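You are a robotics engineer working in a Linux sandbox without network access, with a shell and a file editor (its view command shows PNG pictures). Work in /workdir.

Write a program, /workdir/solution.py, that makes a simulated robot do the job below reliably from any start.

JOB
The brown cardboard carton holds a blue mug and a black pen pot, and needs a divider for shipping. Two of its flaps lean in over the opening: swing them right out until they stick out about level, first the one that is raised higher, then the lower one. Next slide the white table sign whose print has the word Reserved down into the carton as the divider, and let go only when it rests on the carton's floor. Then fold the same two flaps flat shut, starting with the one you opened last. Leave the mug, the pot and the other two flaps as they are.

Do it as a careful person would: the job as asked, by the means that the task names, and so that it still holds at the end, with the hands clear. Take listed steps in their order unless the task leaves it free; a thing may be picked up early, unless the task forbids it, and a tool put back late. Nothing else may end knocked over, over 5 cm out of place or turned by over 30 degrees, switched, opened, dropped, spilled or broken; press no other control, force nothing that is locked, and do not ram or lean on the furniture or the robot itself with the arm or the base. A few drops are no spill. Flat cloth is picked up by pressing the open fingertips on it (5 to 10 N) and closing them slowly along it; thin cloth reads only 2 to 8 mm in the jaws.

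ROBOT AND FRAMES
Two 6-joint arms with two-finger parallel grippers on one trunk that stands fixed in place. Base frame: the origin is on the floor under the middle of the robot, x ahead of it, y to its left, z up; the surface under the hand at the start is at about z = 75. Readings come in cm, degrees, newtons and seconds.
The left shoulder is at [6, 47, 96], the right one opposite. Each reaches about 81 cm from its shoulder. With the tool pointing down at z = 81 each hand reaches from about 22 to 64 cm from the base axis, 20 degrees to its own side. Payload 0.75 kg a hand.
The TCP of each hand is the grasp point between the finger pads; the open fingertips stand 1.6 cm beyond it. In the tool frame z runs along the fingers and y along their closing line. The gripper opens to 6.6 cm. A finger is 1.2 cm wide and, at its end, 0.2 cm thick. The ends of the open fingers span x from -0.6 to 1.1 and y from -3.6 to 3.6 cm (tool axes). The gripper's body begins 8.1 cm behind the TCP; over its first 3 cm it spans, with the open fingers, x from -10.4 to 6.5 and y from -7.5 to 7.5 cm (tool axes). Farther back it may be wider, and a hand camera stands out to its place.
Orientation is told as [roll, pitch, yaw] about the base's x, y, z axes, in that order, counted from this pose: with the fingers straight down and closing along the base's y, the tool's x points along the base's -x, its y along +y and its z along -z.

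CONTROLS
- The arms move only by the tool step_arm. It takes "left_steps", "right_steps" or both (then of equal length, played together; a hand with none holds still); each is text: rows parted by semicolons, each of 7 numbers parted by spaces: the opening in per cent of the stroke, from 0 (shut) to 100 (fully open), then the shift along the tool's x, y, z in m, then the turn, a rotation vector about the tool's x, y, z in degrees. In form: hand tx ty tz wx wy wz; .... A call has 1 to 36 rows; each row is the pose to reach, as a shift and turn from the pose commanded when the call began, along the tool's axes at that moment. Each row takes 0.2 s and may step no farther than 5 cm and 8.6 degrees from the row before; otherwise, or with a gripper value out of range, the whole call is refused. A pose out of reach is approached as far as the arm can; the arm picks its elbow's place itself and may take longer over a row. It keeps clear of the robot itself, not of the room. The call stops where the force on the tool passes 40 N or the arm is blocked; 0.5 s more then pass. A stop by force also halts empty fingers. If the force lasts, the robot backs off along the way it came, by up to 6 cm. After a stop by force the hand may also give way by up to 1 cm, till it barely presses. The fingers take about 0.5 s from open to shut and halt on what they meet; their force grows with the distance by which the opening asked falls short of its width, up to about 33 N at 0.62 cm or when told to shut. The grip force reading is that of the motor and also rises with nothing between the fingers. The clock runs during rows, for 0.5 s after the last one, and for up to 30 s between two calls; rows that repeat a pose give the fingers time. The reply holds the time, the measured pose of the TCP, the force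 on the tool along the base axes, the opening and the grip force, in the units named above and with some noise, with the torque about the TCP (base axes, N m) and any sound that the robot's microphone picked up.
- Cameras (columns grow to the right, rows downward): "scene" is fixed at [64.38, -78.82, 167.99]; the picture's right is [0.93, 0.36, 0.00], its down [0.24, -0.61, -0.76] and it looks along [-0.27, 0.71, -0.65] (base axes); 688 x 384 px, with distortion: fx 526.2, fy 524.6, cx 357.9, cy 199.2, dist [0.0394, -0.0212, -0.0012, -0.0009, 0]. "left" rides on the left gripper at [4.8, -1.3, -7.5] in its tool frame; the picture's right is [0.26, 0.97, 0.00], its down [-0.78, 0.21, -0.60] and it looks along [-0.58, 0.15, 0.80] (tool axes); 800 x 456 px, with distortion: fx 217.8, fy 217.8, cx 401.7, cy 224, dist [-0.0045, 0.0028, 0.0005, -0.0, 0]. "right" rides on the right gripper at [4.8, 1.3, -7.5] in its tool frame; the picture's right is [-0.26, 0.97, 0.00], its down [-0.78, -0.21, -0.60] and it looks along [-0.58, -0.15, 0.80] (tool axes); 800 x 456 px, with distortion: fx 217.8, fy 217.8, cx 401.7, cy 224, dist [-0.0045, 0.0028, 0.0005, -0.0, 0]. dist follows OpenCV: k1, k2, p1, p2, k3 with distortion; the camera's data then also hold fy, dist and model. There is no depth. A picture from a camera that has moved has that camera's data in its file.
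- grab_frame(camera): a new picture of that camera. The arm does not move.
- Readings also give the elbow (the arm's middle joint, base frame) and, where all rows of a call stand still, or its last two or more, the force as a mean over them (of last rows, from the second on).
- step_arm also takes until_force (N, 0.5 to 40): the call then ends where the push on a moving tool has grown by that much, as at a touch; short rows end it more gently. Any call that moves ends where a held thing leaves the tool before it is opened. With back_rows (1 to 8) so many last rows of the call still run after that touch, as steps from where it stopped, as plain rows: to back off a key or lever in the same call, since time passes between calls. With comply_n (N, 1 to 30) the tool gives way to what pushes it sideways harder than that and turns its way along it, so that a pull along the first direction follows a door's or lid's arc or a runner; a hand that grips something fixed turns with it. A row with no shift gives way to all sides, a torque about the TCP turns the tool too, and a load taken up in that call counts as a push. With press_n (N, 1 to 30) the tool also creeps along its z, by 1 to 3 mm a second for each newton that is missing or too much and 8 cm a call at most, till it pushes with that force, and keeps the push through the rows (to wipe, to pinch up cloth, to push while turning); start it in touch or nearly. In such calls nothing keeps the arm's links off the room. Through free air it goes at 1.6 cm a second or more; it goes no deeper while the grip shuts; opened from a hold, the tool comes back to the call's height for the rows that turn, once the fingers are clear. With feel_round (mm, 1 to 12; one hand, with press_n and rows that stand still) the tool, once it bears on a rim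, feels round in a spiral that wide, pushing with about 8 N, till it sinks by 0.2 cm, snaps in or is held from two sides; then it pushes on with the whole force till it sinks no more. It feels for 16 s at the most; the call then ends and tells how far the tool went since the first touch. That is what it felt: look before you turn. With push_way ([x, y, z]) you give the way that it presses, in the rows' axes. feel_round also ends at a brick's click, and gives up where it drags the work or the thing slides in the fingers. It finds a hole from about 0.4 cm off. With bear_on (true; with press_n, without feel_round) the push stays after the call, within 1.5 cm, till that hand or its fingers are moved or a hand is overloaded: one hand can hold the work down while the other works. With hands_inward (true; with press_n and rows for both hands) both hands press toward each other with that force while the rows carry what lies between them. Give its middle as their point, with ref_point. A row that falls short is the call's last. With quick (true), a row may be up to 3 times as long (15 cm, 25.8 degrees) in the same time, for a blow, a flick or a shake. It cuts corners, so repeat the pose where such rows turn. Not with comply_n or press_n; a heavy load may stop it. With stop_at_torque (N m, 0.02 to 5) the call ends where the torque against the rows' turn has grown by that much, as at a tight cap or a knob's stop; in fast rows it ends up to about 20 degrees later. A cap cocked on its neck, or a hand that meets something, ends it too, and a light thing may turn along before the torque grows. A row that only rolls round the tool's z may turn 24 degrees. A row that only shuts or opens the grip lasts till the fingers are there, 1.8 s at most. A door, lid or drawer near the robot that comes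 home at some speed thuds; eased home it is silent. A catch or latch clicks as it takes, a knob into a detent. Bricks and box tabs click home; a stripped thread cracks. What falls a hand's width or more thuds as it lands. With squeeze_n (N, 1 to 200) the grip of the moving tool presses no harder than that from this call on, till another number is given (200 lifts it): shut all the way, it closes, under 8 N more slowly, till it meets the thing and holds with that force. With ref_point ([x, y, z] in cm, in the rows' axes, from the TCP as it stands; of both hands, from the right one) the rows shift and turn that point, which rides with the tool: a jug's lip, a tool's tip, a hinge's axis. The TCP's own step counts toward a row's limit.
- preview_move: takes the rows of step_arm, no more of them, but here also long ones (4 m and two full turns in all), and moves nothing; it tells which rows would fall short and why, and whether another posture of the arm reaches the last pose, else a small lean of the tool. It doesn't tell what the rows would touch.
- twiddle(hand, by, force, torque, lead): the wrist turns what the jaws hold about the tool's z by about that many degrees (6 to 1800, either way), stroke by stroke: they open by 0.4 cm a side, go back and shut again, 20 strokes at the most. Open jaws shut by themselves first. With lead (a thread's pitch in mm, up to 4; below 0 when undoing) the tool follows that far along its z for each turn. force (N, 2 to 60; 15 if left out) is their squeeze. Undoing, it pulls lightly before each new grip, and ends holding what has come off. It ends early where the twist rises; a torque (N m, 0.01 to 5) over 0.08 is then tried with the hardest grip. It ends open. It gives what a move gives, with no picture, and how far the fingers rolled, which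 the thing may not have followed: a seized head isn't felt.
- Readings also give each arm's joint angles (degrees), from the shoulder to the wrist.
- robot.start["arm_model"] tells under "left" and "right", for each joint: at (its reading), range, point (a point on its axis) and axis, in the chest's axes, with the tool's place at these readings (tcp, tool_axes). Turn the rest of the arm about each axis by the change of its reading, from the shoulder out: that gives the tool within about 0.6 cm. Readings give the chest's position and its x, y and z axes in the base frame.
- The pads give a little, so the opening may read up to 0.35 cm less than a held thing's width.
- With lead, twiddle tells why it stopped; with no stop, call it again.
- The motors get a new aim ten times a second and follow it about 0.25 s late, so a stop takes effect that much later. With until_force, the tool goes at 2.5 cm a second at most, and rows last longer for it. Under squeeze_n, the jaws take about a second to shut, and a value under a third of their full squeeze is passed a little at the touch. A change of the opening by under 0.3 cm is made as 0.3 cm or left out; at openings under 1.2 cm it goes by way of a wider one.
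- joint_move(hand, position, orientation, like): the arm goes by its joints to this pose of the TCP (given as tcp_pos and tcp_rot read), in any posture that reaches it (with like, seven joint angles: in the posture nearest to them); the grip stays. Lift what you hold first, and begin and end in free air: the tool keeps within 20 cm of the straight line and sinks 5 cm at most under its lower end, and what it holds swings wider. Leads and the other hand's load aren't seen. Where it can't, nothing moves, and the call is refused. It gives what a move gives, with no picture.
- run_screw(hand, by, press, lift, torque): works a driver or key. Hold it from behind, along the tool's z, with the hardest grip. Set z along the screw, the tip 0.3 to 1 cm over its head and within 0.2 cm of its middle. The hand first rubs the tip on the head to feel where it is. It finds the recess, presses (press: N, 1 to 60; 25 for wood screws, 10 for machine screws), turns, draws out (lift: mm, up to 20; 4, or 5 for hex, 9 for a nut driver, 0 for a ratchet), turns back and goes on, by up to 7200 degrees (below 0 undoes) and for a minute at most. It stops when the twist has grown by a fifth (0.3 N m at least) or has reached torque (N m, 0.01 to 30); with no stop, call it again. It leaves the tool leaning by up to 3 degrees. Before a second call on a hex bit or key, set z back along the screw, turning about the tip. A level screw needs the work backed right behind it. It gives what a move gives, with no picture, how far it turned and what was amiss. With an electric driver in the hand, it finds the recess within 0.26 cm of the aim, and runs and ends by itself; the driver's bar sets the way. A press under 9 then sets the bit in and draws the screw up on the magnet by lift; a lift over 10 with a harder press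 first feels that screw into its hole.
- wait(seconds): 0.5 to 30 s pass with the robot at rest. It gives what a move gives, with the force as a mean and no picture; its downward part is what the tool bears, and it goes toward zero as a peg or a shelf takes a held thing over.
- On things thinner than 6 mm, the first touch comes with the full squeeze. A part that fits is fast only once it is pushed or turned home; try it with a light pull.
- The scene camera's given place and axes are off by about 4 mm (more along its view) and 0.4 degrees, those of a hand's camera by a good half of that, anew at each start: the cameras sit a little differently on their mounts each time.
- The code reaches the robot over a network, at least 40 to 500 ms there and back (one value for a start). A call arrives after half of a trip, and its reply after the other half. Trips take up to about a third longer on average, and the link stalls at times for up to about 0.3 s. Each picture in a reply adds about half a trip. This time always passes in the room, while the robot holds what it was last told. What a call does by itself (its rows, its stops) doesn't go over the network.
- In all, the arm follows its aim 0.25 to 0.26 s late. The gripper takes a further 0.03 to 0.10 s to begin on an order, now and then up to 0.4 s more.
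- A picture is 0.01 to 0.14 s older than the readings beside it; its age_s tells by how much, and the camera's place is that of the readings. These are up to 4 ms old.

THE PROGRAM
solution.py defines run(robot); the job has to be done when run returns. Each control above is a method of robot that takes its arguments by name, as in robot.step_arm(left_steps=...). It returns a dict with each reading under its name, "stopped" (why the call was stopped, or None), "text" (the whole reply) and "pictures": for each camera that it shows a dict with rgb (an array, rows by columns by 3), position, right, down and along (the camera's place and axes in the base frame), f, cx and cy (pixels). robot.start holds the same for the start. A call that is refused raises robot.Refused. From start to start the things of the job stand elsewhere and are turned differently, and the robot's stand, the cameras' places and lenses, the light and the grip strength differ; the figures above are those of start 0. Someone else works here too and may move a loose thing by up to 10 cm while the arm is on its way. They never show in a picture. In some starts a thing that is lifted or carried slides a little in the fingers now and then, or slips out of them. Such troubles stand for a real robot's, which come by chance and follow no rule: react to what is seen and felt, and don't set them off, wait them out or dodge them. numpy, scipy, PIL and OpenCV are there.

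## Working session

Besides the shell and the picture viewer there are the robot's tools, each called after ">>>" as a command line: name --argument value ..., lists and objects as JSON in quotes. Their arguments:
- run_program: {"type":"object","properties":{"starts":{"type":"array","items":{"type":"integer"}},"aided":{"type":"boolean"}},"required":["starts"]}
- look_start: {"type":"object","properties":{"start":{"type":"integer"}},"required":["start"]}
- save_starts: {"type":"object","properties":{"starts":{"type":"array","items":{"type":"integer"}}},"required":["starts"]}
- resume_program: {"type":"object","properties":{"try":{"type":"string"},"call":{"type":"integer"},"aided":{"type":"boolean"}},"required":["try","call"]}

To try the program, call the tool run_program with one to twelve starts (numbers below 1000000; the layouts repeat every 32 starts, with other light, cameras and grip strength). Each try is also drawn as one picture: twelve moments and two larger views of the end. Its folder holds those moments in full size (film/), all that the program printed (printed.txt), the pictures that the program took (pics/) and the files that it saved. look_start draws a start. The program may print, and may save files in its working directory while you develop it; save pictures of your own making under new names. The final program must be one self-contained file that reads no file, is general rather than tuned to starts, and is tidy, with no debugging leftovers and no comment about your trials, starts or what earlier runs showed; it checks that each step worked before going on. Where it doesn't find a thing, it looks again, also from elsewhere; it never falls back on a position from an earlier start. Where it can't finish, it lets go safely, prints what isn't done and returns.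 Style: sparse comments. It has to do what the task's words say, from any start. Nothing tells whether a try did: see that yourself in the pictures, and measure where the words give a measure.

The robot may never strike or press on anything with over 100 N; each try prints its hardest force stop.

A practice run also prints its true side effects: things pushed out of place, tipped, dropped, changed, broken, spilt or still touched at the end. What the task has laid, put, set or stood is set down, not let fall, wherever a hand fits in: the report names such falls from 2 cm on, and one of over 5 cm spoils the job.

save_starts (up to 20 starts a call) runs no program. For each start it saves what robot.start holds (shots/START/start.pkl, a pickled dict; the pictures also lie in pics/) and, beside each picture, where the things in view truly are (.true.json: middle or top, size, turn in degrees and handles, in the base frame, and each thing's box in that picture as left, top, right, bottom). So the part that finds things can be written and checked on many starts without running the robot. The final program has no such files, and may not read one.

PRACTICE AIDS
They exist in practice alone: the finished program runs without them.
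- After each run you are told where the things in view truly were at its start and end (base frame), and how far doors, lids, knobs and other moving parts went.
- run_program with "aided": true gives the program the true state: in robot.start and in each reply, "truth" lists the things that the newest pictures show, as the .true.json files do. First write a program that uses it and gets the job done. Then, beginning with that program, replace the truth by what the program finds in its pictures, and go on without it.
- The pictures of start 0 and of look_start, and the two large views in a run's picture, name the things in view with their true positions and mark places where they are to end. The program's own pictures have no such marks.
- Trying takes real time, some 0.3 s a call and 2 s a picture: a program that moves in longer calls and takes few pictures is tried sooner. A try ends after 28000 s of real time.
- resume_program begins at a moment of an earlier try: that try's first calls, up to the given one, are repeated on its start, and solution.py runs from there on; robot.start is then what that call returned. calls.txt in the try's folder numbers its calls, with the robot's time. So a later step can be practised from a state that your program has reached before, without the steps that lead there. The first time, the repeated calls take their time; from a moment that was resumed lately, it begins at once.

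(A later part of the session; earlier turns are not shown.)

```bash
cd /workdir && wc -l dev/p*.py dev/dbg.py && cat dev/p6_job.py
```

```text
  121 dev/p1_math.py
  195 dev/p2_world.py
  358 dev/p3_plan.py
  373 dev/p4_see.py
  143 dev/p5_move.py
  572 dev/p6_job.py
   85 dev/dbg.py
 1847 total
# ---------------------------------------------------------------- the job

class Scene:
    """What is known about the desk, and the looking that keeps it up to date."""
    LEGIBLE = 0.55

    def __init__(self, robot):
        self.robot = robot
        self.hands = [Hand(robot, 'left'), Hand(robot, 'right')]
        self.scene, self.calibrated = camera_pose(robot.start['pictures']['scene']), False
        self.carton = self.desk = self.sign = self.home = self.doubted = None
        self.looks, self.touched = 0, False

    def other(self, hand):
        return self.hands[hand is self.hands[0]]

    def holder(self):
        return next((hand for hand in self.hands if hand.held is not None), None)

    def free_hands(self, point, reach=95):
        """The empty hands that could look at the point, the nearer one first."""
        hands = sorted((hand for hand in self.hands if hand.held is None), key=lambda hand: np.linalg.norm(point - hand.shoulder))
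        return hands[:1] + [hand for hand in hands[1:] if np.linalg.norm(point - hand.shoulder) < reach]

    def sign_pose(self):
        holder = self.holder()
        return self.sign if holder is None else holder.tool(holder.q) @ holder.held

    def room(self):
        """Obstacles other than the carton and the sign; what has not been seen yet is given a wide berth."""
        if self.desk is None:
            return STAND + [block([64, -200, 0], [200, 200, 110]), block([0, -200, 0], [200, 200, 86 if self.carton else 104])]
        return STAND + self.desk.solids()

    def sign_solids(self):
        T = self.sign_pose()
        return [block([0, -200, 0], [200, 200, TABLE + Sign.HEIGHT])] if T is None else Sign.solids(T)

    def solids(self, hand):
        solids, other = self.room(), self.other(hand)
        if self.carton:
            solids += self.carton.solids() if self.calibrated else [block([-16, -16, 0], [16, 16, 29], self.carton.pose)]
        if hand.held is None:
            solids += self.sign_solids()
        if self.carton and np.abs(other.goal - other.offset - Hand.PARK).max() > 10:
            solids += other.solids()
        return solids

    def faces(self, without=None):
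        return self.carton.faces(without) + (self.desk.faces() if self.desk else [])

    def go(self, hand, q):
        hand.go(q, self.solids(hand), 3.0 if hand.held is None else 2.0)

    def park(self, hand):
        if hand.held is None:
            self.go(hand, Hand.PARK + hand.offset)

    def view(self, hand=None):
        """A new picture from that hand's camera or else from the scene camera."""
        name = hand.side if hand else 'scene'
        picture = self.robot.grab_frame(camera=name)['pictures'][name]
        if hand is None:
            view = View(picture, (0.15, 0.1) if self.calibrated else (0.4, 0.4), self.scene)
        else:
            view = View(picture, (0.35, 0.7) if self.calibrated else (1.5, 3.0), hand.tool(hand.q) @ hand.mount)
            view.joints = hand.q - hand.offset
        view.hand = hand
        for each in self.hands:
            view.hide(*each.balls(each.q, each.shape(each.width)))
        return view

    def look(self, hands, points, far, normal=UP, slant=(0, 41), faces=(), earlier=()):
        """Take a picture of the points with whichever of the hands can do it best."""
        self.looks += 1
        places = [view.pose[:3, 3] for view in earlier]
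        plans = [plan_look(hand, points, far, normal, slant, faces, self.solids(hand), places, self.looks) for hand in hands]
        best = np.argmin([cost for _, cost in plans])
        hand = hands[best]
        self.go(hand, plans[best][0])
        hand.opening = 0.0
        hand.stay(3)
        return self.view(hand)

    def look_at_carton(self, hand, earlier=()):
        return self.look([hand], carry(self.carton.pose, grid((-12, 13, 24), (-12, 13, 24), (6, 19, 12))), 45, earlier=earlier)

    def look_at_flap(self, hand, i, earlier):
        frame = self.carton.flap(i)
        return self.look([hand], carry(frame, grid((0, 1), (-13, 14, 13), (3, 14, 10))), 38, frame[:3, 0], (41, 70),
                         self.faces(i), earlier)

    def look_at_sign(self, hands, T, earlier, far=26):
        return self.look(hands, carry(T, grid((-10, 11, 10), (0, 1), (1.5, 11, 8.5))), far, T[:3, 1], (0, 41), self.faces(), earlier)

    def desk_views(self):
        """Pictures of one strip of the desk after another, and then of each again from elsewhere."""
        views = []
        for x, y in [(34, 25), (56, 25), (34, -30), (56, -30), (45, 55), (45, 0)] * 2:
            hand = self.hands[y < 0 or (y == 0 and len(views) < 6)]
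            self.park(self.other(hand))
            strip = grid((-11, 12, 11), (-24, 25, 16), (0, 1)) + [x, y, TABLE + 5]
            views.append(self.look([hand], strip, 48, UP, (10, 45), self.faces() if self.carton else [], views[-6:-5]))
            yield views[-1]

    # ---- the carton and the desk

    def find_carton(self):
        for view in chain([self.view()], self.desk_views()):
            place = search_carton([view], grid((28, 74, 2), (-56, 40, 2), (0, 360, 5)), Carton.LEANING)
            carton, found = orient_carton([view], Carton(*place, *Carton.LEANING), range(0, 360, 90))
            if share(found) > 0.7 and found[0, 0] > 50:
                self.carton = carton
                return
        raise Trouble('the carton was not found')

    def carton_views(self):
        """Pictures of the carton from all three cameras, each with the pose from which it fits."""
        views = [self.view()]
        for hand in self.free_hands(self.carton.pose[:3, 3], np.inf):
            taken = []
            while len(taken) < 6 and sum(view.hand is hand for view in views) < 3:
                taken.append(self.look_at_carton(hand, taken))
                carton, found = orient_carton(views + taken[-1:], self.carton, range(0, 360, 90 if len(views) < 3 else 360))
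                if share(found) > 0.7 and found[0, 0] > 35:
                    views.append(taken[-1])
                    self.carton = carton
            self.park(hand)
            if not self.still_there(views[0]):
                raise Setback('the carton was moved')
        if len(views) < 3:
            raise Setback('the hand cameras do not show the carton')
        return views

    def still_there(self, before):
        states = [fit(carton_outline, self.carton.state, np.array([1.5, 1.5, 3, 2, 2, 2, 2]), [view]) for view in (before, self.view())]
        return np.abs(states[0][0] - states[1][0])[:2].max() < 1.0 and share(states[1][3]) > share(states[0][3]) - 0.15

    def calibrate(self, views):
        """Find the joints' offsets and the scene camera's true pose from pictures of the carton."""
        views[0].doubt = np.repeat([1.5, 1.5], 3)
        state, _, cameras, _ = fit(carton_outline, self.carton.state, np.array([1e-3] * 3 + [3] * 4), views, (6, 4, 3, 2))
        rim = shift(z=Carton.HEIGHT)
        measured = inv(np.array(cameras)) @ Carton(*state).pose @ rim
        doubt = np.r_[3, 3, 3, [0.4] * 6, [0.6, 0.6, 0.6, 3, 3, 3] * 2]

        def poses(x):
            offsets = dict(zip(self.hands, x[9:].reshape(2, 6)))
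            return [view.hand.tool(view.joints + offsets[view.hand]) @ view.hand.mount if view.hand
                    else self.scene @ twist(x[3:9]) for view in views]

        def misfit(x):
            expected = inv(np.array(poses(x))) @ on_desk(state[:3] + x[:3]) @ rim
            errors = np.array([untwist(T) for T in inv(measured) @ expected]) / [0.4, 0.4, 0.4, 0.9, 0.9, 0.9]
            return np.r_[x / doubt, (errors / (1 + (errors / 3) ** 2) ** 0.25).ravel()]

        x = least_squares(misfit, 0 * doubt).x
        for view, pose in zip(views, poses(x)):
            view.pose, view.doubt = pose, np.repeat([0.35, 0.7], 3)
        for hand, offset in zip(self.hands, x[9:].reshape(2, 6)):
            hand.recalibrate(offset)
        self.carton = Carton(*state[:3] + x[:3], *state[3:])
        self.scene = views[0].pose = self.carton.pose @ rim @ inv(measured[0])
        self.calibrated, self.home = True, self.carton.state[:3]

    def find_desk(self, views):
        """Find the desk; its shelf is measured from close by if the flaps may come near it."""
        def fitted(state, views):
            return fit(lambda state: desk_outline(state, self.carton.faces()), state, np.array([2, 2, 0.3]), views, (6, 4, 3, 2))[0]

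        lines, _, faces = desk_outline([0, 0, 0], [])
        places = grid((60, 110, 1.0), (-70, 10, 1.0), (0, 1))
        totals = scores(lambda X: sum(edge_score(view, on_desk(X) @ shift(z=-TABLE), lines, faces) for view in views), places)
        state = fitted(places[totals.argmax()], views)
        self.desk = Desk(*state)
        if np.hypot(*(state - self.carton.state[:3])[:2]) < 48:
            shelf = carry(self.desk.pose, grid((-9, 10, 9), (-9, 10, 9), (Desk.SHELF, Desk.SHELF + 1)))
            close = []
            for _ in range(2):
                close.append(self.look(self.free_hands(shelf[4]), shelf, 35, UP, (0, 50), self.faces(), close))
            self.desk = Desk(*fitted(state, views[:1] + close))

    def adopt(self, carton):
        """Take over a new measurement. Where someone else has put the carton is where it belongs."""
        moved = carton.state[:3] - self.carton.state[:3]
        if not self.touched and np.hypot(*moved[:2]) > 2.5:
            self.home = self.home + moved
        self.carton, self.touched = carton, False

    def unmoved(self, hand=None):
        """A glance at the carton. Returns False if it shows that the carton has moved."""
        seen = track_carton([self.view()] + ([self.view(hand)] if hand else []), self.carton)
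        return not seen or (np.abs(seen.state - self.carton.state)[:3] < [1.5, 1.5, 4]).all()

    def see_carton(self, hand, flap=None, span=None):
        """Measure the carton anew; a flap that has been swung is sought over that span of angles."""
        views = []
        for attempt in range(6):
            by_flap = flap is not None and attempt % 3 < 2
            views.append(self.look_at_flap(hand, flap, views) if by_flap else self.look_at_carton(hand, views))
            if attempt or not by_flap:
                seen = track_carton(views + [self.view()], self.carton, flap, span)
                if seen and (attempt >= 3 or np.abs(seen.angles - self.carton.angles).max() < 12):
                    return self.adopt(seen)
            if attempt in (1, 3) and self.other(hand).held is None:
                self.park(hand)
                hand = self.other(hand)
        raise Setback('the carton cannot be made out')

    # ---- the sign

    def sign_candidates(self, views, places, rests, enough):
        """Poses of signs in the pictures, the clearest first."""
        poses = (on_desk(places)[:, None] @ rests).reshape(-1, 4, 4)
        middles = (poses @ shift(z=Sign.HEIGHT / 2))[:, :3, 3]
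        free = distance(middles + 2 * UP, self.carton.solids()) > 1
        poses, middles, faces = poses[free], middles[free], self.faces()
        totals = scores(lambda T: sum(np.maximum(sign_score(view, T, faces, 3), -0.5) for view in views), poses)
        for _ in range(3):
            best = totals.argmax()
            if totals[best] < 1.0:
                return
            totals[np.linalg.norm(middles - middles[best], axis=1) < 9] = -9
            T, found, _ = fit_resting(views, poses[best], faces)
            if found > enough:
                yield T

    def inspect_sign(self, T, rests, legible):
        """Look at a sign from close by. Returns its pose and how well it shows the word."""
        views, match = [], 0.0
        while len(views) < (3 if match else 1 if legible else 2):
            view = self.look_at_sign(self.free_hands(T[:3, 3]), T, views)
            views.append(view)
            near = grid((-12, 13, 1.2), (-12, 13, 1.2), (0, 180, 6)) + [*T[:2, 3], 0]
            for T in self.sign_candidates([view], near, rests, 0.6):
                T, found, left = fit_resting(views + [self.view()], T, self.faces())
                match = max(match, word_match(view, T))
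                if found > 0.75 and left[:2].max() < 0.8 and match >= legible:
                    return T, match
                break
            self.park(self.other(view.hand))
        return (T, match) if match else (None, 0.0)

    def find_sign(self, views, rests):
        """Search the part of the desk that the arms reach for the sign with the word on it."""
        places = grid((20, 85, 1.2), (-80, 80, 1.2), (0, 180, 6))
        places = places[(places[:, 0] < self.desk.pose[0, 3] - 3) & (np.hypot(places[:, 0], np.abs(places[:, 1]) - 47) < 82)]
        tried, best = [], (0.45, None)
        for views in chain([views], ([view, self.view()] for view in self.desk_views())):
            for T in self.sign_candidates(views, places, rests, 0.45):
                if sum(apart(T, other)[0] < 7 for other in tried) < 2:
                    tried.append(T)
                    T, match = self.inspect_sign(T, rests, self.LEGIBLE)
                    if match >= self.LEGIBLE:
                        return T
                    best = max(best, (match, T), key=lambda pair: pair[0])
        if best[1] is None:
            raise Trouble('the sign was not found')
        return best[1]

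    def see_sign(self):
        """Measure where the sign rests, and search for it if it is not there."""
        last, self.sign = self.sign, None
        if last is not None:
            self.sign = self.inspect_sign(last, Sign.RESTS[:1], 0)[0]
        if self.sign is None:
            self.sign = self.find_sign([self.view()], Sign.RESTS)

    def see_held(self, holder):
        """Measure how the sign sits in the hand, with the other hand's camera."""
        views, T = [], self.sign_pose()
        for doubt in (1.5, 4.0, 4.0):
            views.append(self.look_at_sign([self.other(holder)], T, views, 30))
            seen, found, left = fit_sign(views + [self.view()], T, (doubt, 0.45, 1.5, 1.5, 5.5 + doubt, 1.5), self.faces())
            if found > 0.7 and left[4] < 2.5:
                break
        if found > 0.5:
            holder.held = inv(holder.tool(holder.q)) @ seen

    def survey(self):
        self.carton = None
        for hand in self.hands:
            hand.anchor()
            self.park(hand)
        self.find_carton()
        views = self.carton_views()
        self.calibrate(views)
        self.find_desk(views)
        self.sign = self.find_sign(views, Sign.RESTS[:1])


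class Job(Scene):
    HOPELESS = 25   # a plan that costs more would hit something or fall short

    def glance(self):
        if not self.unmoved():
            self.see_carton(self.free_hands(self.carton.pose[:3, 3])[0])

    def approach(self, hand, opening, q):
        """Bring the hand to a place next to the carton. Returns whether the carton is still as planned for."""
        self.park(self.other(hand))
        if self.unmoved():
            hand.jaws(opening)
            self.go(hand, q)
            hand.settle()
            if self.unmoved(hand):
                return True
        self.see_carton(hand)
        return False

    # ---- the carton

    def slide(self, move, limit=HOPELESS):
        """Slide the carton along one of its axes, a long way only in part. Returns whether a hand can do that."""
        move = move if np.hypot(*move) < 14.2 else move * 0.6
        divided, turn = self.divided(), (self.home[2] - self.carton.state[2] + 180) % 360 - 180
        path, cost, hand = plan_slide(self.hands, self.carton, move, turn, self.room() + ([] if divided else self.sign_solids()))
        if cost < limit and self.approach(hand, 0.0, path[0]):
            before, self.touched = self.carton, True
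            if not hand.follow(path[1:-1], 0.15):
                self.carton = before.slid(move)
                hand.follow(path[-1:], 1.0)
            self.see_carton(hand)
            if divided:
                self.sign = self.carton.pose @ inv(before.pose) @ self.sign
        return cost < limit

    def clear_sign(self, move):
        """Set the sign aside if it stands in the way of that move."""
        cartons = [self.carton.slid(move * part) for part in ([0, 0], [0, 0.5], [0, 1], [0.5, 1], [1, 1])]
        gaps = [distance(carry(self.sign_pose(), Sign.BALLS[:, :3]), carton.solids()).min() for carton in cartons]
        if self.holder() or min(gaps) < min(gaps[0] - 0.5, 2.0):
            self.pick(0)
            self.set_aside(cartons[::2] + [cartons[-1].with_flap(0, Carton.OPEN).with_flap(1, Carton.OPEN)])

    def make_room(self, flaps, spare):
        """Slide the carton till those flaps have room to swing."""
        for _ in range(7):
            move = room_needed(self.hands, self.carton, flaps, self.room(), spare)
            if not self.divided():
                self.clear_sign(move)
            leg, ajar = move * [0, 1] if move[1] else move, self.carton.angles[:2].max() > Carton.AJAR - 20
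            if not leg.any():
                return
            if not self.slide(leg, self.HOPELESS if ajar else 6):
                if ajar:
                    return
                self.stroke(flaps[0], Carton.AJAR)

    def put_back(self):
        for _ in range(8):
            if not any(self.slide(move) for move in ways_home(self.carton, self.home, self.room())):
                break
        if np.hypot(*(self.home - self.carton.state[:3])[:2]) > 4:
            raise Trouble('the carton is out of its place')

    # ---- the flaps

    def stroke(self, i, goal):
        """One stroke of flap i toward the goal; its end is gentle."""
        cost, hand, finger, path, end = plan_swing(self.hands, self.carton, i, goal, self.room() + self.sign_solids())
        if cost > self.HOPELESS:
            raise Setback('no hand gets at the flap')
        if not self.approach(hand, Arm.OPEN * abs(finger), path[0]):
            return
        begin, self.touched = self.carton.angles[i], True
        angles = np.r_[begin, np.linspace(begin, end, len(path) - 2)]
        if hand.follow(path[1:-1], np.select([angles[1:] < min(-80, begin), angles[1:] > max(70, begin)], [0.15, 0.5], 1.2)):
            end = angles[np.abs(path[:-1] - hand.q).sum(1).argmin()]
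        else:
            hand.follow(path[-1:], 1.0)
        self.carton = self.carton.with_flap(i, max(end, -90))
        self.see_carton(hand, i, (min(begin, end) - 15, max(begin, end) + 20))

    def swing(self, i, goal):
        def left():
            return (goal - self.carton.angles[i]) * np.sign(goal)

        idle = 0
        while left() > 4.5 and idle < (2 if left() < 30 else 5):
            flaps = [k for k in (i, 1 - i) if max(goal, self.carton.angles[k]) > Carton.AJAR]
            if i in flaps:
                self.make_room(flaps, min(idle, 2))
            before = left()
            self.stroke(i, goal)
            idle += before - left() < 8
        if left() > (30 if goal > 0 else 8):
            raise Trouble('a flap stays at %.0f degrees' % self.carton.angles[i])

    # ---- the sign

    def divided(self):
        """Whether the sign stands across the carton, between the mug and the pot."""
        if self.sign is None or self.holder():
            return False
        T = inv(self.carton.pose) @ self.sign
        return (np.abs(T[:3, 3]) < [4.5, 5, 2]).all() and abs(T[1, 0]) > 0.8 and T[2, 2] > 0.95

    def take(self, hand, T, grip):
        """Take hold of the sign, which is at about T. Returns its pose."""
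        opening = Sign.opening(T) if self.holder() is None else Arm.OPEN
        hand.jaws(opening)
        self.go(hand, hand.solve(T @ grip @ shift(z=-6))[0])
        hand.settle()
        if grip[2, 2] < -0.3:
            aside, clear = edge_aside(self.view(hand), T, grip[0, 3])
            if clear > 0.15 and abs(aside) < 2:
                T = T @ shift(y=aside)
                hand.glide(T @ grip @ shift(z=-5), 1.0)
            elif self.holder() is None and (self.doubted is None or apart(self.doubted, T)[0] > 2):
                self.doubted = T
                raise Setback('the sign does not show under the hand')
        hand.glide(T @ grip, 1.0)
        hand.settle()
        hand.jaws(0.0)
        if not Hand.EMPTY < hand.width < 1.0:
            hand.jaws(opening)
            hand.glide(T @ grip @ shift(z=-6), 1.5)
            raise Setback('the fingers missed the sign')
        return T

    def pick(self, onward):
        """Pick the sign up by the grip that is best with these onward costs."""
        if self.holder():
            return
        grips, own = all_grips()
        cost = [pick_costs(hand, grips, self.sign, self.carton, self.room()) for hand in self.hands] + np.maximum(onward, own)
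        which, best = np.unravel_index(cost.argmin(), cost.shape)
        if cost.min() > 3 * self.HOPELESS:
            raise Setback('no hand gets at the sign')
        hand = self.hands[which]
        self.park(self.other(hand))
        self.sign = self.take(hand, self.sign, grips[best])
        hand.held = inv(hand.tool(hand.q)) @ self.sign
        hand.glide(shift(z=0.6) @ hand.tool(hand.goal), 0.5)
        hand.glide(way_out(self.sign, self.carton) @ hand.tool(hand.goal), 1.0)
        hand.glide(shift(z=2.5) @ hand.tool(hand.goal), 1.0)

    def next_grip(self, hand, onward):
        """The grip by which the other hand should take the sign over, if that is better than keeping it."""
        grip, grips = inv(hand.held), all_grips()[0]
        passed = passing_costs(hand, grip, grips) + onward[1 - self.hands.index(hand)]
        if passed.min() < place_costs(hand, grip[None], self.carton, self.room(), 500)[1][0]:
            return grips[passed.argmin()]

    def hand_over(self, giver, onward):
        taker = self.other(giver)
        self.park(taker)
        for measured in (False, True, True):
            grip = self.next_grip(giver, onward)
            if grip is None:
                return
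            if measured and pose_cost(taker, self.sign_pose() @ grip, taker.shape(Arm.OPEN), self.room() + self.carton.solids()) < 8:
                break
            T, cost = plan_handover(giver, giver.held, taker, grip, self.room() + self.carton.solids(), self.desk)
            self.go(giver, giver.solve(T @ inv(giver.held))[0])
            self.see_held(giver)
        T = self.take(taker, self.sign_pose(), grip)
        giver.held, taker.held = None, inv(taker.tool(taker.q)) @ T
        giver.jaws(4.0)
        giver.glide(giver.tool(giver.goal) @ shift(z=-6), 1.5)

    def set_down(self, hand, place):
        """Lower the sign to that pose till it bears on what is under it, then let go."""
        T = place @ inv(hand.held)
        self.go(hand, hand.solve(shift(z=4) @ T)[0])
        hand.settle()
        hand.glide(shift(z=3) @ T, 0.5)
        heights = [hand.tool(hand.q)[2, 3] - T[2, 3]]
        for step, z in enumerate(np.arange(2.5, -4, -0.5), 1):
            hand.glide(shift(z=z) @ T, 0.5)
            heights.append(hand.tool(hand.q)[2, 3] - T[2, 3])
            if heights[-1] - heights[0] + 0.5 * step > 0.8 and heights[-2] - heights[-1] < 0.3:
                break
        else:
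            hand.glide(shift(z=4) @ T, 1.0)
            raise Setback('the sign did not come to rest')
        hand.glide(shift(z=z + 0.4) @ T, 0.5)
        grip, hand.held = inv(hand.held), None
        self.sign = np.matmul(*at_rest(place))
        hand.jaws(3.5)
        hand.glide(shift(z=heights[-1]) @ T @ shift(z=-5.5), 1.0)
        if grip[2, 2] < -0.3 and edge_aside(self.view(hand), self.sign, grip[0, 3])[1] < 0.15:
            self.see_sign()

    def set_aside(self, cartons):
        hand = self.holder()
        self.set_down(hand, plan_aside(hand, hand.held, self.sign_pose()[:3, 3], cartons, self.room()))

    def place_sign(self):
        onward = onward_costs(self.hands, self.carton, self.room())
        if not self.holder():
            self.see_sign()
            if self.divided():
                return
            self.pick(onward)
        for _ in range(4):
            hand = self.holder()
            if self.next_grip(hand, onward) is None:
                self.see_held(hand)
                if self.next_grip(hand, onward) is None:
                    break
            self.hand_over(hand, onward)
        hand = self.holder()
        self.glance()
        self.park(self.other(hand))
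        places, costs = place_costs(hand, inv(hand.held)[None], self.carton, self.room(), 3000)
        if costs[0] > 2 * self.HOPELESS:
            self.set_aside([self.carton])
            raise Setback('the sign sits badly in the hand')
        self.set_down(hand, places[0])
        if not self.divided():
            raise Setback('the sign does not stand in the carton')

    # ---- the whole

    def recover(self):
        """Bring what is known up to date after a setback."""
        for hand in self.hands:
            if hand.lost():
                self.sign, hand.held = None, None
        if self.calibrated:
            self.touched = True
            self.see_carton(self.free_hands(self.carton.pose[:3, 3])[0])
            if self.sign is None:
                self.see_sign()

    def insist(self, step, *args):
        for attempt in range(6):
            try:
                if attempt:
                    self.recover()
                return step(*args)
            except Setback as setback:
                print('Setback: %s.' % setback)
        raise Trouble('it went wrong again and again')

    def open_flaps(self):
        self.order = np.argsort(-self.carton.angles[:2])
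        for i in self.order:
            self.insist(self.swing, i, Carton.OPEN)

    def shut_flaps(self):
        for i in self.order[::-1]:
            self.insist(self.swing, i, Carton.SHUT)

    def withdraw(self):
        if self.holder():
            self.set_aside([self.carton])
        for hand in self.hands:
            self.park(hand)

    def run(self):
        steps = [('finding the things', lambda: self.insist(self.survey)),
                 ('opening the flaps', self.open_flaps),
                 ('standing the sign in the carton', lambda: self.insist(self.place_sign)),
                 ('shutting the flaps', self.shut_flaps),
                 ('sliding the carton back', lambda: self.insist(self.put_back))]
        try:
            while steps:
                steps[0][1]()
                del steps[0]
        except (Trouble, self.robot.Refused) as trouble:
            print('Not done (%s): %s.' % (trouble, ', '.join(name for name, _ in steps)))
        try:
            self.insist(self.withdraw)
        except (Trouble, self.robot.Refused) as trouble:
            print('The hands are not clear (%s).' % trouble)


def run(robot):
    Job(robot).run()
```

```bash
cd /workdir && cat dev/p1_math.py dev/p2_world.py
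```

```text
"""Open a carton's two leaning flaps, stand the Reserved sign in it as a divider, and shut them again.

Lengths are in cm and angles in degrees. A pose is a 4 x 4 matrix in the base frame.
"""
from itertools import chain

import cv2
import numpy as np
from PIL import Image, ImageDraw, ImageFont
from scipy.optimize import least_squares
from scipy.spatial.transform import Rotation

TABLE = 75.0
UP = np.array([0.0, 0.0, 1.0])


class Trouble(Exception):
    """A step could not be done."""


class Setback(Trouble):
    """Something went amiss that another look and another attempt may put right."""


# ---------------------------------------------------------------- geometry

def spin(axis, angle):
    """Poses turned about the x, y or z axis (0, 1, 2)."""
    a = np.radians(angle)
    i, j = (axis + 1) % 3, (axis + 2) % 3
    T = np.broadcast_to(np.eye(4), np.shape(a) + (4, 4)).copy()
    T[..., i, i] = T[..., j, j] = np.cos(a)
    T[..., j, i] = np.sin(a)
    T[..., i, j] = -T[..., j, i]
    return T


def shift(x=0.0, y=0.0, z=0.0):
    v = np.stack(np.broadcast_arrays(x, y, z), -1)
    T = np.broadcast_to(np.eye(4), v.shape[:-1] + (4, 4)).copy()
    T[..., :3, 3] = v
    return T


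def twist(v):
    """Pose from a shift and a rotation vector."""
    T = shift(*v[:3])
    T[:3, :3] = Rotation.from_rotvec(v[3:], degrees=True).as_matrix()
    return T


def untwist(T):
    return np.r_[T[:3, 3], Rotation.from_matrix(T[:3, :3]).as_rotvec(degrees=True)]


def inv(T):
    out = np.array(T)
    out[..., :3, :3] = np.swapaxes(T[..., :3, :3], -1, -2)
    out[..., :3, 3] = -(out[..., :3, :3] @ T[..., :3, 3:])[..., 0]
    return out


def carry(T, points):
    return points @ np.swapaxes(T[..., :3, :3], -1, -2) + T[..., None, :3, 3]


def apart(A, B):
    """Distance and angle between two poses."""
    v = untwist(inv(A) @ B)
    return np.linalg.norm(v[:3]), np.linalg.norm(v[3:])


def on_desk(X):
    return shift(X[..., 0], X[..., 1], TABLE) @ spin(2, X[..., 2])


def grid(*ranges):
    return np.stack(np.meshgrid(*(np.arange(*r) for r in ranges)), -1).reshape(-1, len(ranges)).astype(float)


def lack(value, wanted):
    return np.maximum(wanted - value, 0.0)


def block(lo, hi, T=np.eye(4), padding=0.0):
    """A solid: the inverse of its middle's pose, its half sizes and a rounded padding."""
    lo, hi = np.minimum(lo, hi), np.maximum(lo, hi)
    return inv(T @ shift(*(lo + hi) / 2)).astype(np.float32), ((hi - lo) / 2).astype(np.float32), float(padding)


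def distance(points, solids):
    """Distance from points to the nearest solid, negative inside."""
    flat = np.ascontiguousarray(points.reshape(-1, 3).T, np.float32)
    best = np.full(flat.shape[1], 99.0, np.float32)
    for T, half, padding in solids:
        d = np.abs(T[:3, :3] @ flat + T[:3, 3:]) - half[:, None]
        inside = np.minimum(np.maximum(np.maximum(d[0], d[1]), d[2]), 0)
        d = np.maximum(d, 0) ** 2
        best = np.minimum(best, np.sqrt(d[0] + d[1] + d[2]) + inside - padding)
    return best.reshape(points.shape[:-1])


def minimise(cost, lo, hi, size=100, rounds=60, seeds=(), seed=0):
    """Differential evolution; cost takes one candidate a row."""
    rng = np.random.default_rng(seed)
    lo, hi = np.asarray(lo, float), np.asarray(hi, float)
    X = np.vstack([np.reshape(seeds, (-1, len(lo))), rng.uniform(lo, hi, (size, len(lo)))])
    C = cost(X)
    keep = np.argsort(C)[:size]
    X, C = X[keep], C[keep]
    for _ in range(rounds):
        elite = X[np.argsort(C)[rng.integers(size // 6, size=size)]]
        a, b = rng.integers(size, size=(2, size))
        trial = X + rng.uniform(0.35, 0.9, (size, 1)) * (elite - X + X[a] - X[b])
        trial = np.clip(np.where(rng.random(X.shape) < 0.9, trial, X), lo, hi)
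        tried = cost(trial)
        better = tried < C
        X[better], C[better] = trial[better], tried[better]
    return X[C.argmin()], C.min()


# ---------------------------------------------------------------- the things

class Carton:
    """Its y runs across the two side flaps (0, 1), its x to the upright (2) and the hanging (3) end flap.

    A flap's angle is 0 upright, 90 level outward and -90 shut.
    """
    HALF_X, HALF_Y, HEIGHT, FLOOR, CARD = 14.3, 14.5, 14.0, 0.4, 0.3
    # per flap: way out, hinge's distance from the middle, hinge's height, half width, length
    FLAPS = [(-90, 14.4, 13.5, 13.9, 13.7), (90, 14.4, 13.5, 13.9, 13.7),
             (0, 14.2, 14.0, 14.5, 15.2), (180, 14.1, 14.0, 14.5, 12.9)]
    LEANING = (-45, -45, 3, 128)   # the flaps' angles to begin a search from
    OPEN, AJAR, SHUT = 95.0, 45.0, -91.5
    BALANCE, GYRATION = np.array([-1.0, -0.4]), 13.0   # middle and radius of its friction on the desk

    def __init__(self, x, y, yaw, *angles):
        self.state = np.array([x, y, yaw, *angles], float)
        self.pose = shift(x, y, TABLE) @ spin(2, yaw)
        self.angles = self.state[3:]

    def with_flap(self, i, angle):
        state = self.state.copy()
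        state[3 + i] = angle
        return Carton(*state)

    def slid(self, move):
        return Carton(*(self.pose @ shift(*move))[:2, 3], *self.state[2:])

    def flap(self, i, angle=None):
        """Flap's frame: x is the way it opens, y its hinge, z runs to its free edge."""
        way, out, high = self.FLAPS[i][:3]
        return self.pose @ spin(2, way) @ shift(out, 0, high) @ spin(1, self.angles[i] if angle is None else angle)

    def flap_points(self, i, angles):
        half, length = self.FLAPS[i][3:]
        return carry(self.flap(i, angles), grid((0, 1), (-1, 1.1, 0.2), (0.25, 1.1, 0.25)) * [0, half, length])

    def outside(self):
        """Points spread over the walls and the flaps."""
        wall = grid((1, 2), (-1, 1.1, 0.25), (0.5, 1.1, 0.5)) * [self.HALF_Y, self.HALF_X, self.HEIGHT]
        return np.vstack([*carry(self.pose @ spin(2, [0, 90, 180, 270]), wall), *(self.flap_points(i, None) for i in range(4))])

    def flap_solid(self, i):
        half, length = self.FLAPS[i][3:]
        return block([-self.CARD / 2, -half, 0], [self.CARD / 2, half, length], self.flap(i))

    def faces(self, without=None):
        """Flaps and walls, each flat along its own x."""
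        out = [self.flap_solid(i) for i in range(4) if i != without]
        for way, far, high, half, _ in self.FLAPS:
            out.append(block([far - self.CARD / 2, -half - 0.2, 0], [far + self.CARD / 2, half + 0.2, high],
                             self.pose @ spin(2, way)))
        return out

    def solids(self, without=None):
        out = self.faces(without)
        out.append(block([5.5, -3.5, 0], [13.5, 3.5, 10.2], self.pose))
        out.append(block([-5.6, -3.5, 0], [-13.5, 3.5, 10.0], self.pose))
        out.append(block([-8.8, 0, 0], [-10.2, 7.8, 9.0], self.pose))
        return out


class Sign:
    """Its frame lies in the middle of its foot: x runs along it, z up."""
    HALF, FOOT, HEIGHT = 10.0, 2.5, 10.8
    BANDS = (0.6, 1.6, 9.0, 10.6)
    BALLS = np.array([[x, y, z, 0.3] for x in (-9.8, -5, 0, 5, 9.8)
                      for y, z in ((-2.3, 0.2), (2.3, 0.2), (0, 3.5), (0, 7), (0, 10.6))])
    RESTS = shift(z=[0, 2.44, 2.44]) @ spin(0, [0, 103, -103])   # standing, or fallen on either face

    @classmethod
    def solids(cls, T):
        return [block([-cls.HALF, -0.3, 0], [cls.HALF, 0.3, cls.HEIGHT], T),
                block([-cls.HALF, -cls.FOOT, 0], [cls.HALF, cls.FOOT, 0.4], T)]

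    @classmethod
    def grip(cls, along, depth, slant, turned):
        """Tool pose in the sign's frame for a grip on its top edge."""
        return shift(along, 0, cls.HEIGHT - depth) @ spin(1, slant + 180) @ spin(2, 180 * turned)

    @classmethod
    def foot_grip(cls, along, side, slant, turned):
        return shift(along, side * (cls.FOOT - 0.3), 0.2) @ spin(0, -90 * side) @ spin(1, slant + 180) @ spin(2, 180 * turned)

    @staticmethod
    def opening(T):
        """How wide the jaws open to pick the sign up from that pose."""
        return Arm.OPEN if T[2, 2] > 0.5 else 4.5


class Desk:
    """Two screens stand along the desk's middle; the frame lies under the round shelf between them."""
    SCREENS, TAPER, RAIL, TOP = [(48.3, 132), (-93, -9.6)], 3.3, 13.1, 32.9
    SHELF, RADIUS, HALF, SEAM = 15.4, 10.2, 60.0, 26.9

    def __init__(self, x, y, yaw):
        self.pose = shift(x, y, TABLE) @ spin(2, yaw)

    def faces(self):
        return [block([-0.3, a, self.RAIL], [0.3, b, self.TOP], self.pose) for a, b in self.SCREENS]

    def solids(self):
        """Screens, shelf with the pack on it, posts and, last, the top."""
        out = [block([-2.0, a, 0], [2.0, b, self.TOP + 1], self.pose) for a, b in self.SCREENS]
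        out += [block([-9.8, -2.6, 13.8], [9.8, 2.6, 16.0], self.pose @ spin(2, turn)) for turn in range(0, 180, 30)]
        out.append(block([-6.5, -3, 16], [6, 4.5, 19.3], self.pose, 1.5))
        out += [block([-2, a, 0], [2, b, 14], self.pose) for a, b in ((-10, 10), (43, 49))]
        return out + [block([-self.HALF - 30, -200, -9], [self.HALF, 200, 0], self.pose)]


STAND = [block([-25, -62, 78], [18, 62, 84]), block([-24, -4, 80], [-17, 4, 190])]
STAND += [block([-3, y, 80], [6, y, 86], padding=9.7) for y in (47, -47)]


# ---------------------------------------------------------------- the arms

class Arm:
    """Kinematics and shape of one arm. A joint vector holds the six moving joints."""
    CROOK, OPEN = 11.23, 6.6
    # balls (x, y, z, radius) in the tool frame
    FINGER = np.array([[0.2, 0.2, 1.1, 0.55], [0.1, 0.55, -0.4, 1.0], [-0.8, 0.9, -2.2, 1.1], [0.8, 0.9, -2.2, 1.1],
                       [-1.4, 1.45, -4.3, 1.45], [1.4, 1.45, -4.3, 1.45]])
    RIDGES = np.array([[x, y, -7.7] for x in (-2.8, 2.6) for y in (-2.6, 2.6)])   # of the shut fingers, from their tip
    BODY = np.array([[0, y, -8.4, 2.3] for y in (-6, -3, 0, 3, 6)] + [
        [5.0, 0, -7.7, 2.0], [-8.6, 0, -11, 3.3], [-4.5, 0, -12, 2.2], [-1, 0, -11.5, 3.2],
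        [0, 0, -15.5, 3.2], [0, 0, -20, 3.8]])

    def __init__(self, start, side):
        model = start['arm_model'][side]
        points = np.array(model['point'] + [model['tcp']]) @ np.array(start['chest axes']) + start['chest position']
        self.side = side
        self.mirror = -1.0 if side == 'left' else 1.0
        self.shoulder = points[1]
        self.upper, self.fore, self.hand = np.linalg.norm(np.diff(points[[1, 3, 5, 7]], axis=0), axis=1)
        self.lo, self.hi = np.array(model['range'])[[0, 1, 3, 4, 5, 6]].T + [[8], [-8]]
        # one branch only: elbow up, wrist bent and away from its singular pose
        self.lo[2], self.hi[2], self.lo[4], self.hi[4] = self.CROOK + 12, 155, 12, 120

    def links(self, q):
        """Tool poses, elbows and wrists."""
        q, m = np.asarray(q, float), self.mirror
        base = shift(*self.shoulder) @ spin(2, m * q[..., 0])
        elbow = base @ spin(1, q[..., 1] + self.CROOK - 90) @ shift(self.upper)
        wrist = elbow @ spin(1, q[..., 2] - self.CROOK) @ shift(self.fore)
        tool = wrist @ spin(0, m * q[..., 3]) @ spin(1, q[..., 4]) @ spin(0, m * q[..., 5])
        return tool @ (shift(self.hand) @ spin(1, 90)), elbow[..., :3, 3], wrist[..., :3, 3]

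    def tool(self, q):
        return self.links(q)[0]

    def solve(self, T):
        """Joints for tool poses, and the reach left over."""
        v = T[..., :3, 3] - self.hand * T[..., :3, 2] - self.shoulder
        d, a, b = np.linalg.norm(v, axis=-1), self.upper, self.fore
        bend = np.arccos(np.clip((d * d - a * a - b * b) / (2 * a * b), -1, 1))
        yaw = np.arctan2(v[..., 1], v[..., 0])
        rise = np.arcsin(v[..., 2] / d) + np.arctan2(b * np.sin(bend), a + b * np.cos(bend))
        W = spin(1, np.degrees(rise - bend)) @ spin(2, -np.degrees(yaw)) @ T @ spin(1, -90)
        q = np.stack([self.mirror * yaw, np.pi / 2 - rise, bend,
                      self.mirror * np.arctan2(W[..., 1, 0], -W[..., 2, 0]),
                      np.arccos(np.clip(W[..., 0, 0], -1, 1)),
                      self.mirror * np.arctan2(W[..., 0, 1], W[..., 0, 2])], -1)
        return np.degrees(q) + [0, -self.CROOK, self.CROOK, 0, 0, 0], a + b - d

    def stretch(self, q):
        """How far the wrist is out from the upright axis through the shoulder."""
        return self.upper * np.sin(np.radians(q[..., 1] + self.CROOK)) + self.fore * np.sin(np.radians(q[..., 1] + q[..., 2]))

    def strain(self, q, spare=9.0):
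        """Penalty for poses near the ends of the reach or of a joint's range."""
        beyond = (lack(q, self.lo + [6, 6, -99, 6, 6, 6]) + lack(self.hi - 6, q)).sum(-1)
        return (0.3 * lack(spare, 3.0) ** 2 + 40 * lack(spare, 0.8) + 0.05 * beyond ** 2
                + 0.3 * lack(self.stretch(q), 14) ** 2)

    def shape(self, width=0.0, held=None):
        """Balls that make up the hand, with the sign if it is held at that pose in the tool frame."""
        balls = [(self.FINGER + [0, width / 2, 0, 0]) * [1, s, 1, 1] for s in (1, -1)] + [self.BODY]
        if held is not None:
            balls.append(np.c_[carry(held, Sign.BALLS[:, :3]), Sign.BALLS[:, 3]])
        return np.vstack(balls)

    def balls(self, q, shape):
        """Middles and radii of balls that cover the hand and the links."""
        T, elbow, wrist = self.links(q)
        part = np.linspace(0, 0.83, 6)[:, None]
        fore = elbow[..., None, :] + part * (wrist - elbow)[..., None, :]
        upper = self.shoulder + part[3:] * (elbow - self.shoulder)[..., None, :]
        radii = np.r_[shape[:, 3], 4.5, 3.5, 3.2, 3.2, 4.0, 4.0, 3.5, 3.5, 3.5]
        return np.concatenate([carry(T, shape[:, :3]), fore, upper], -2), radii

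    def clearance(self, q, shape, solids):
        middles, radii = self.balls(q, shape)
        return (distance(middles, solids) - radii).min(-1)
```

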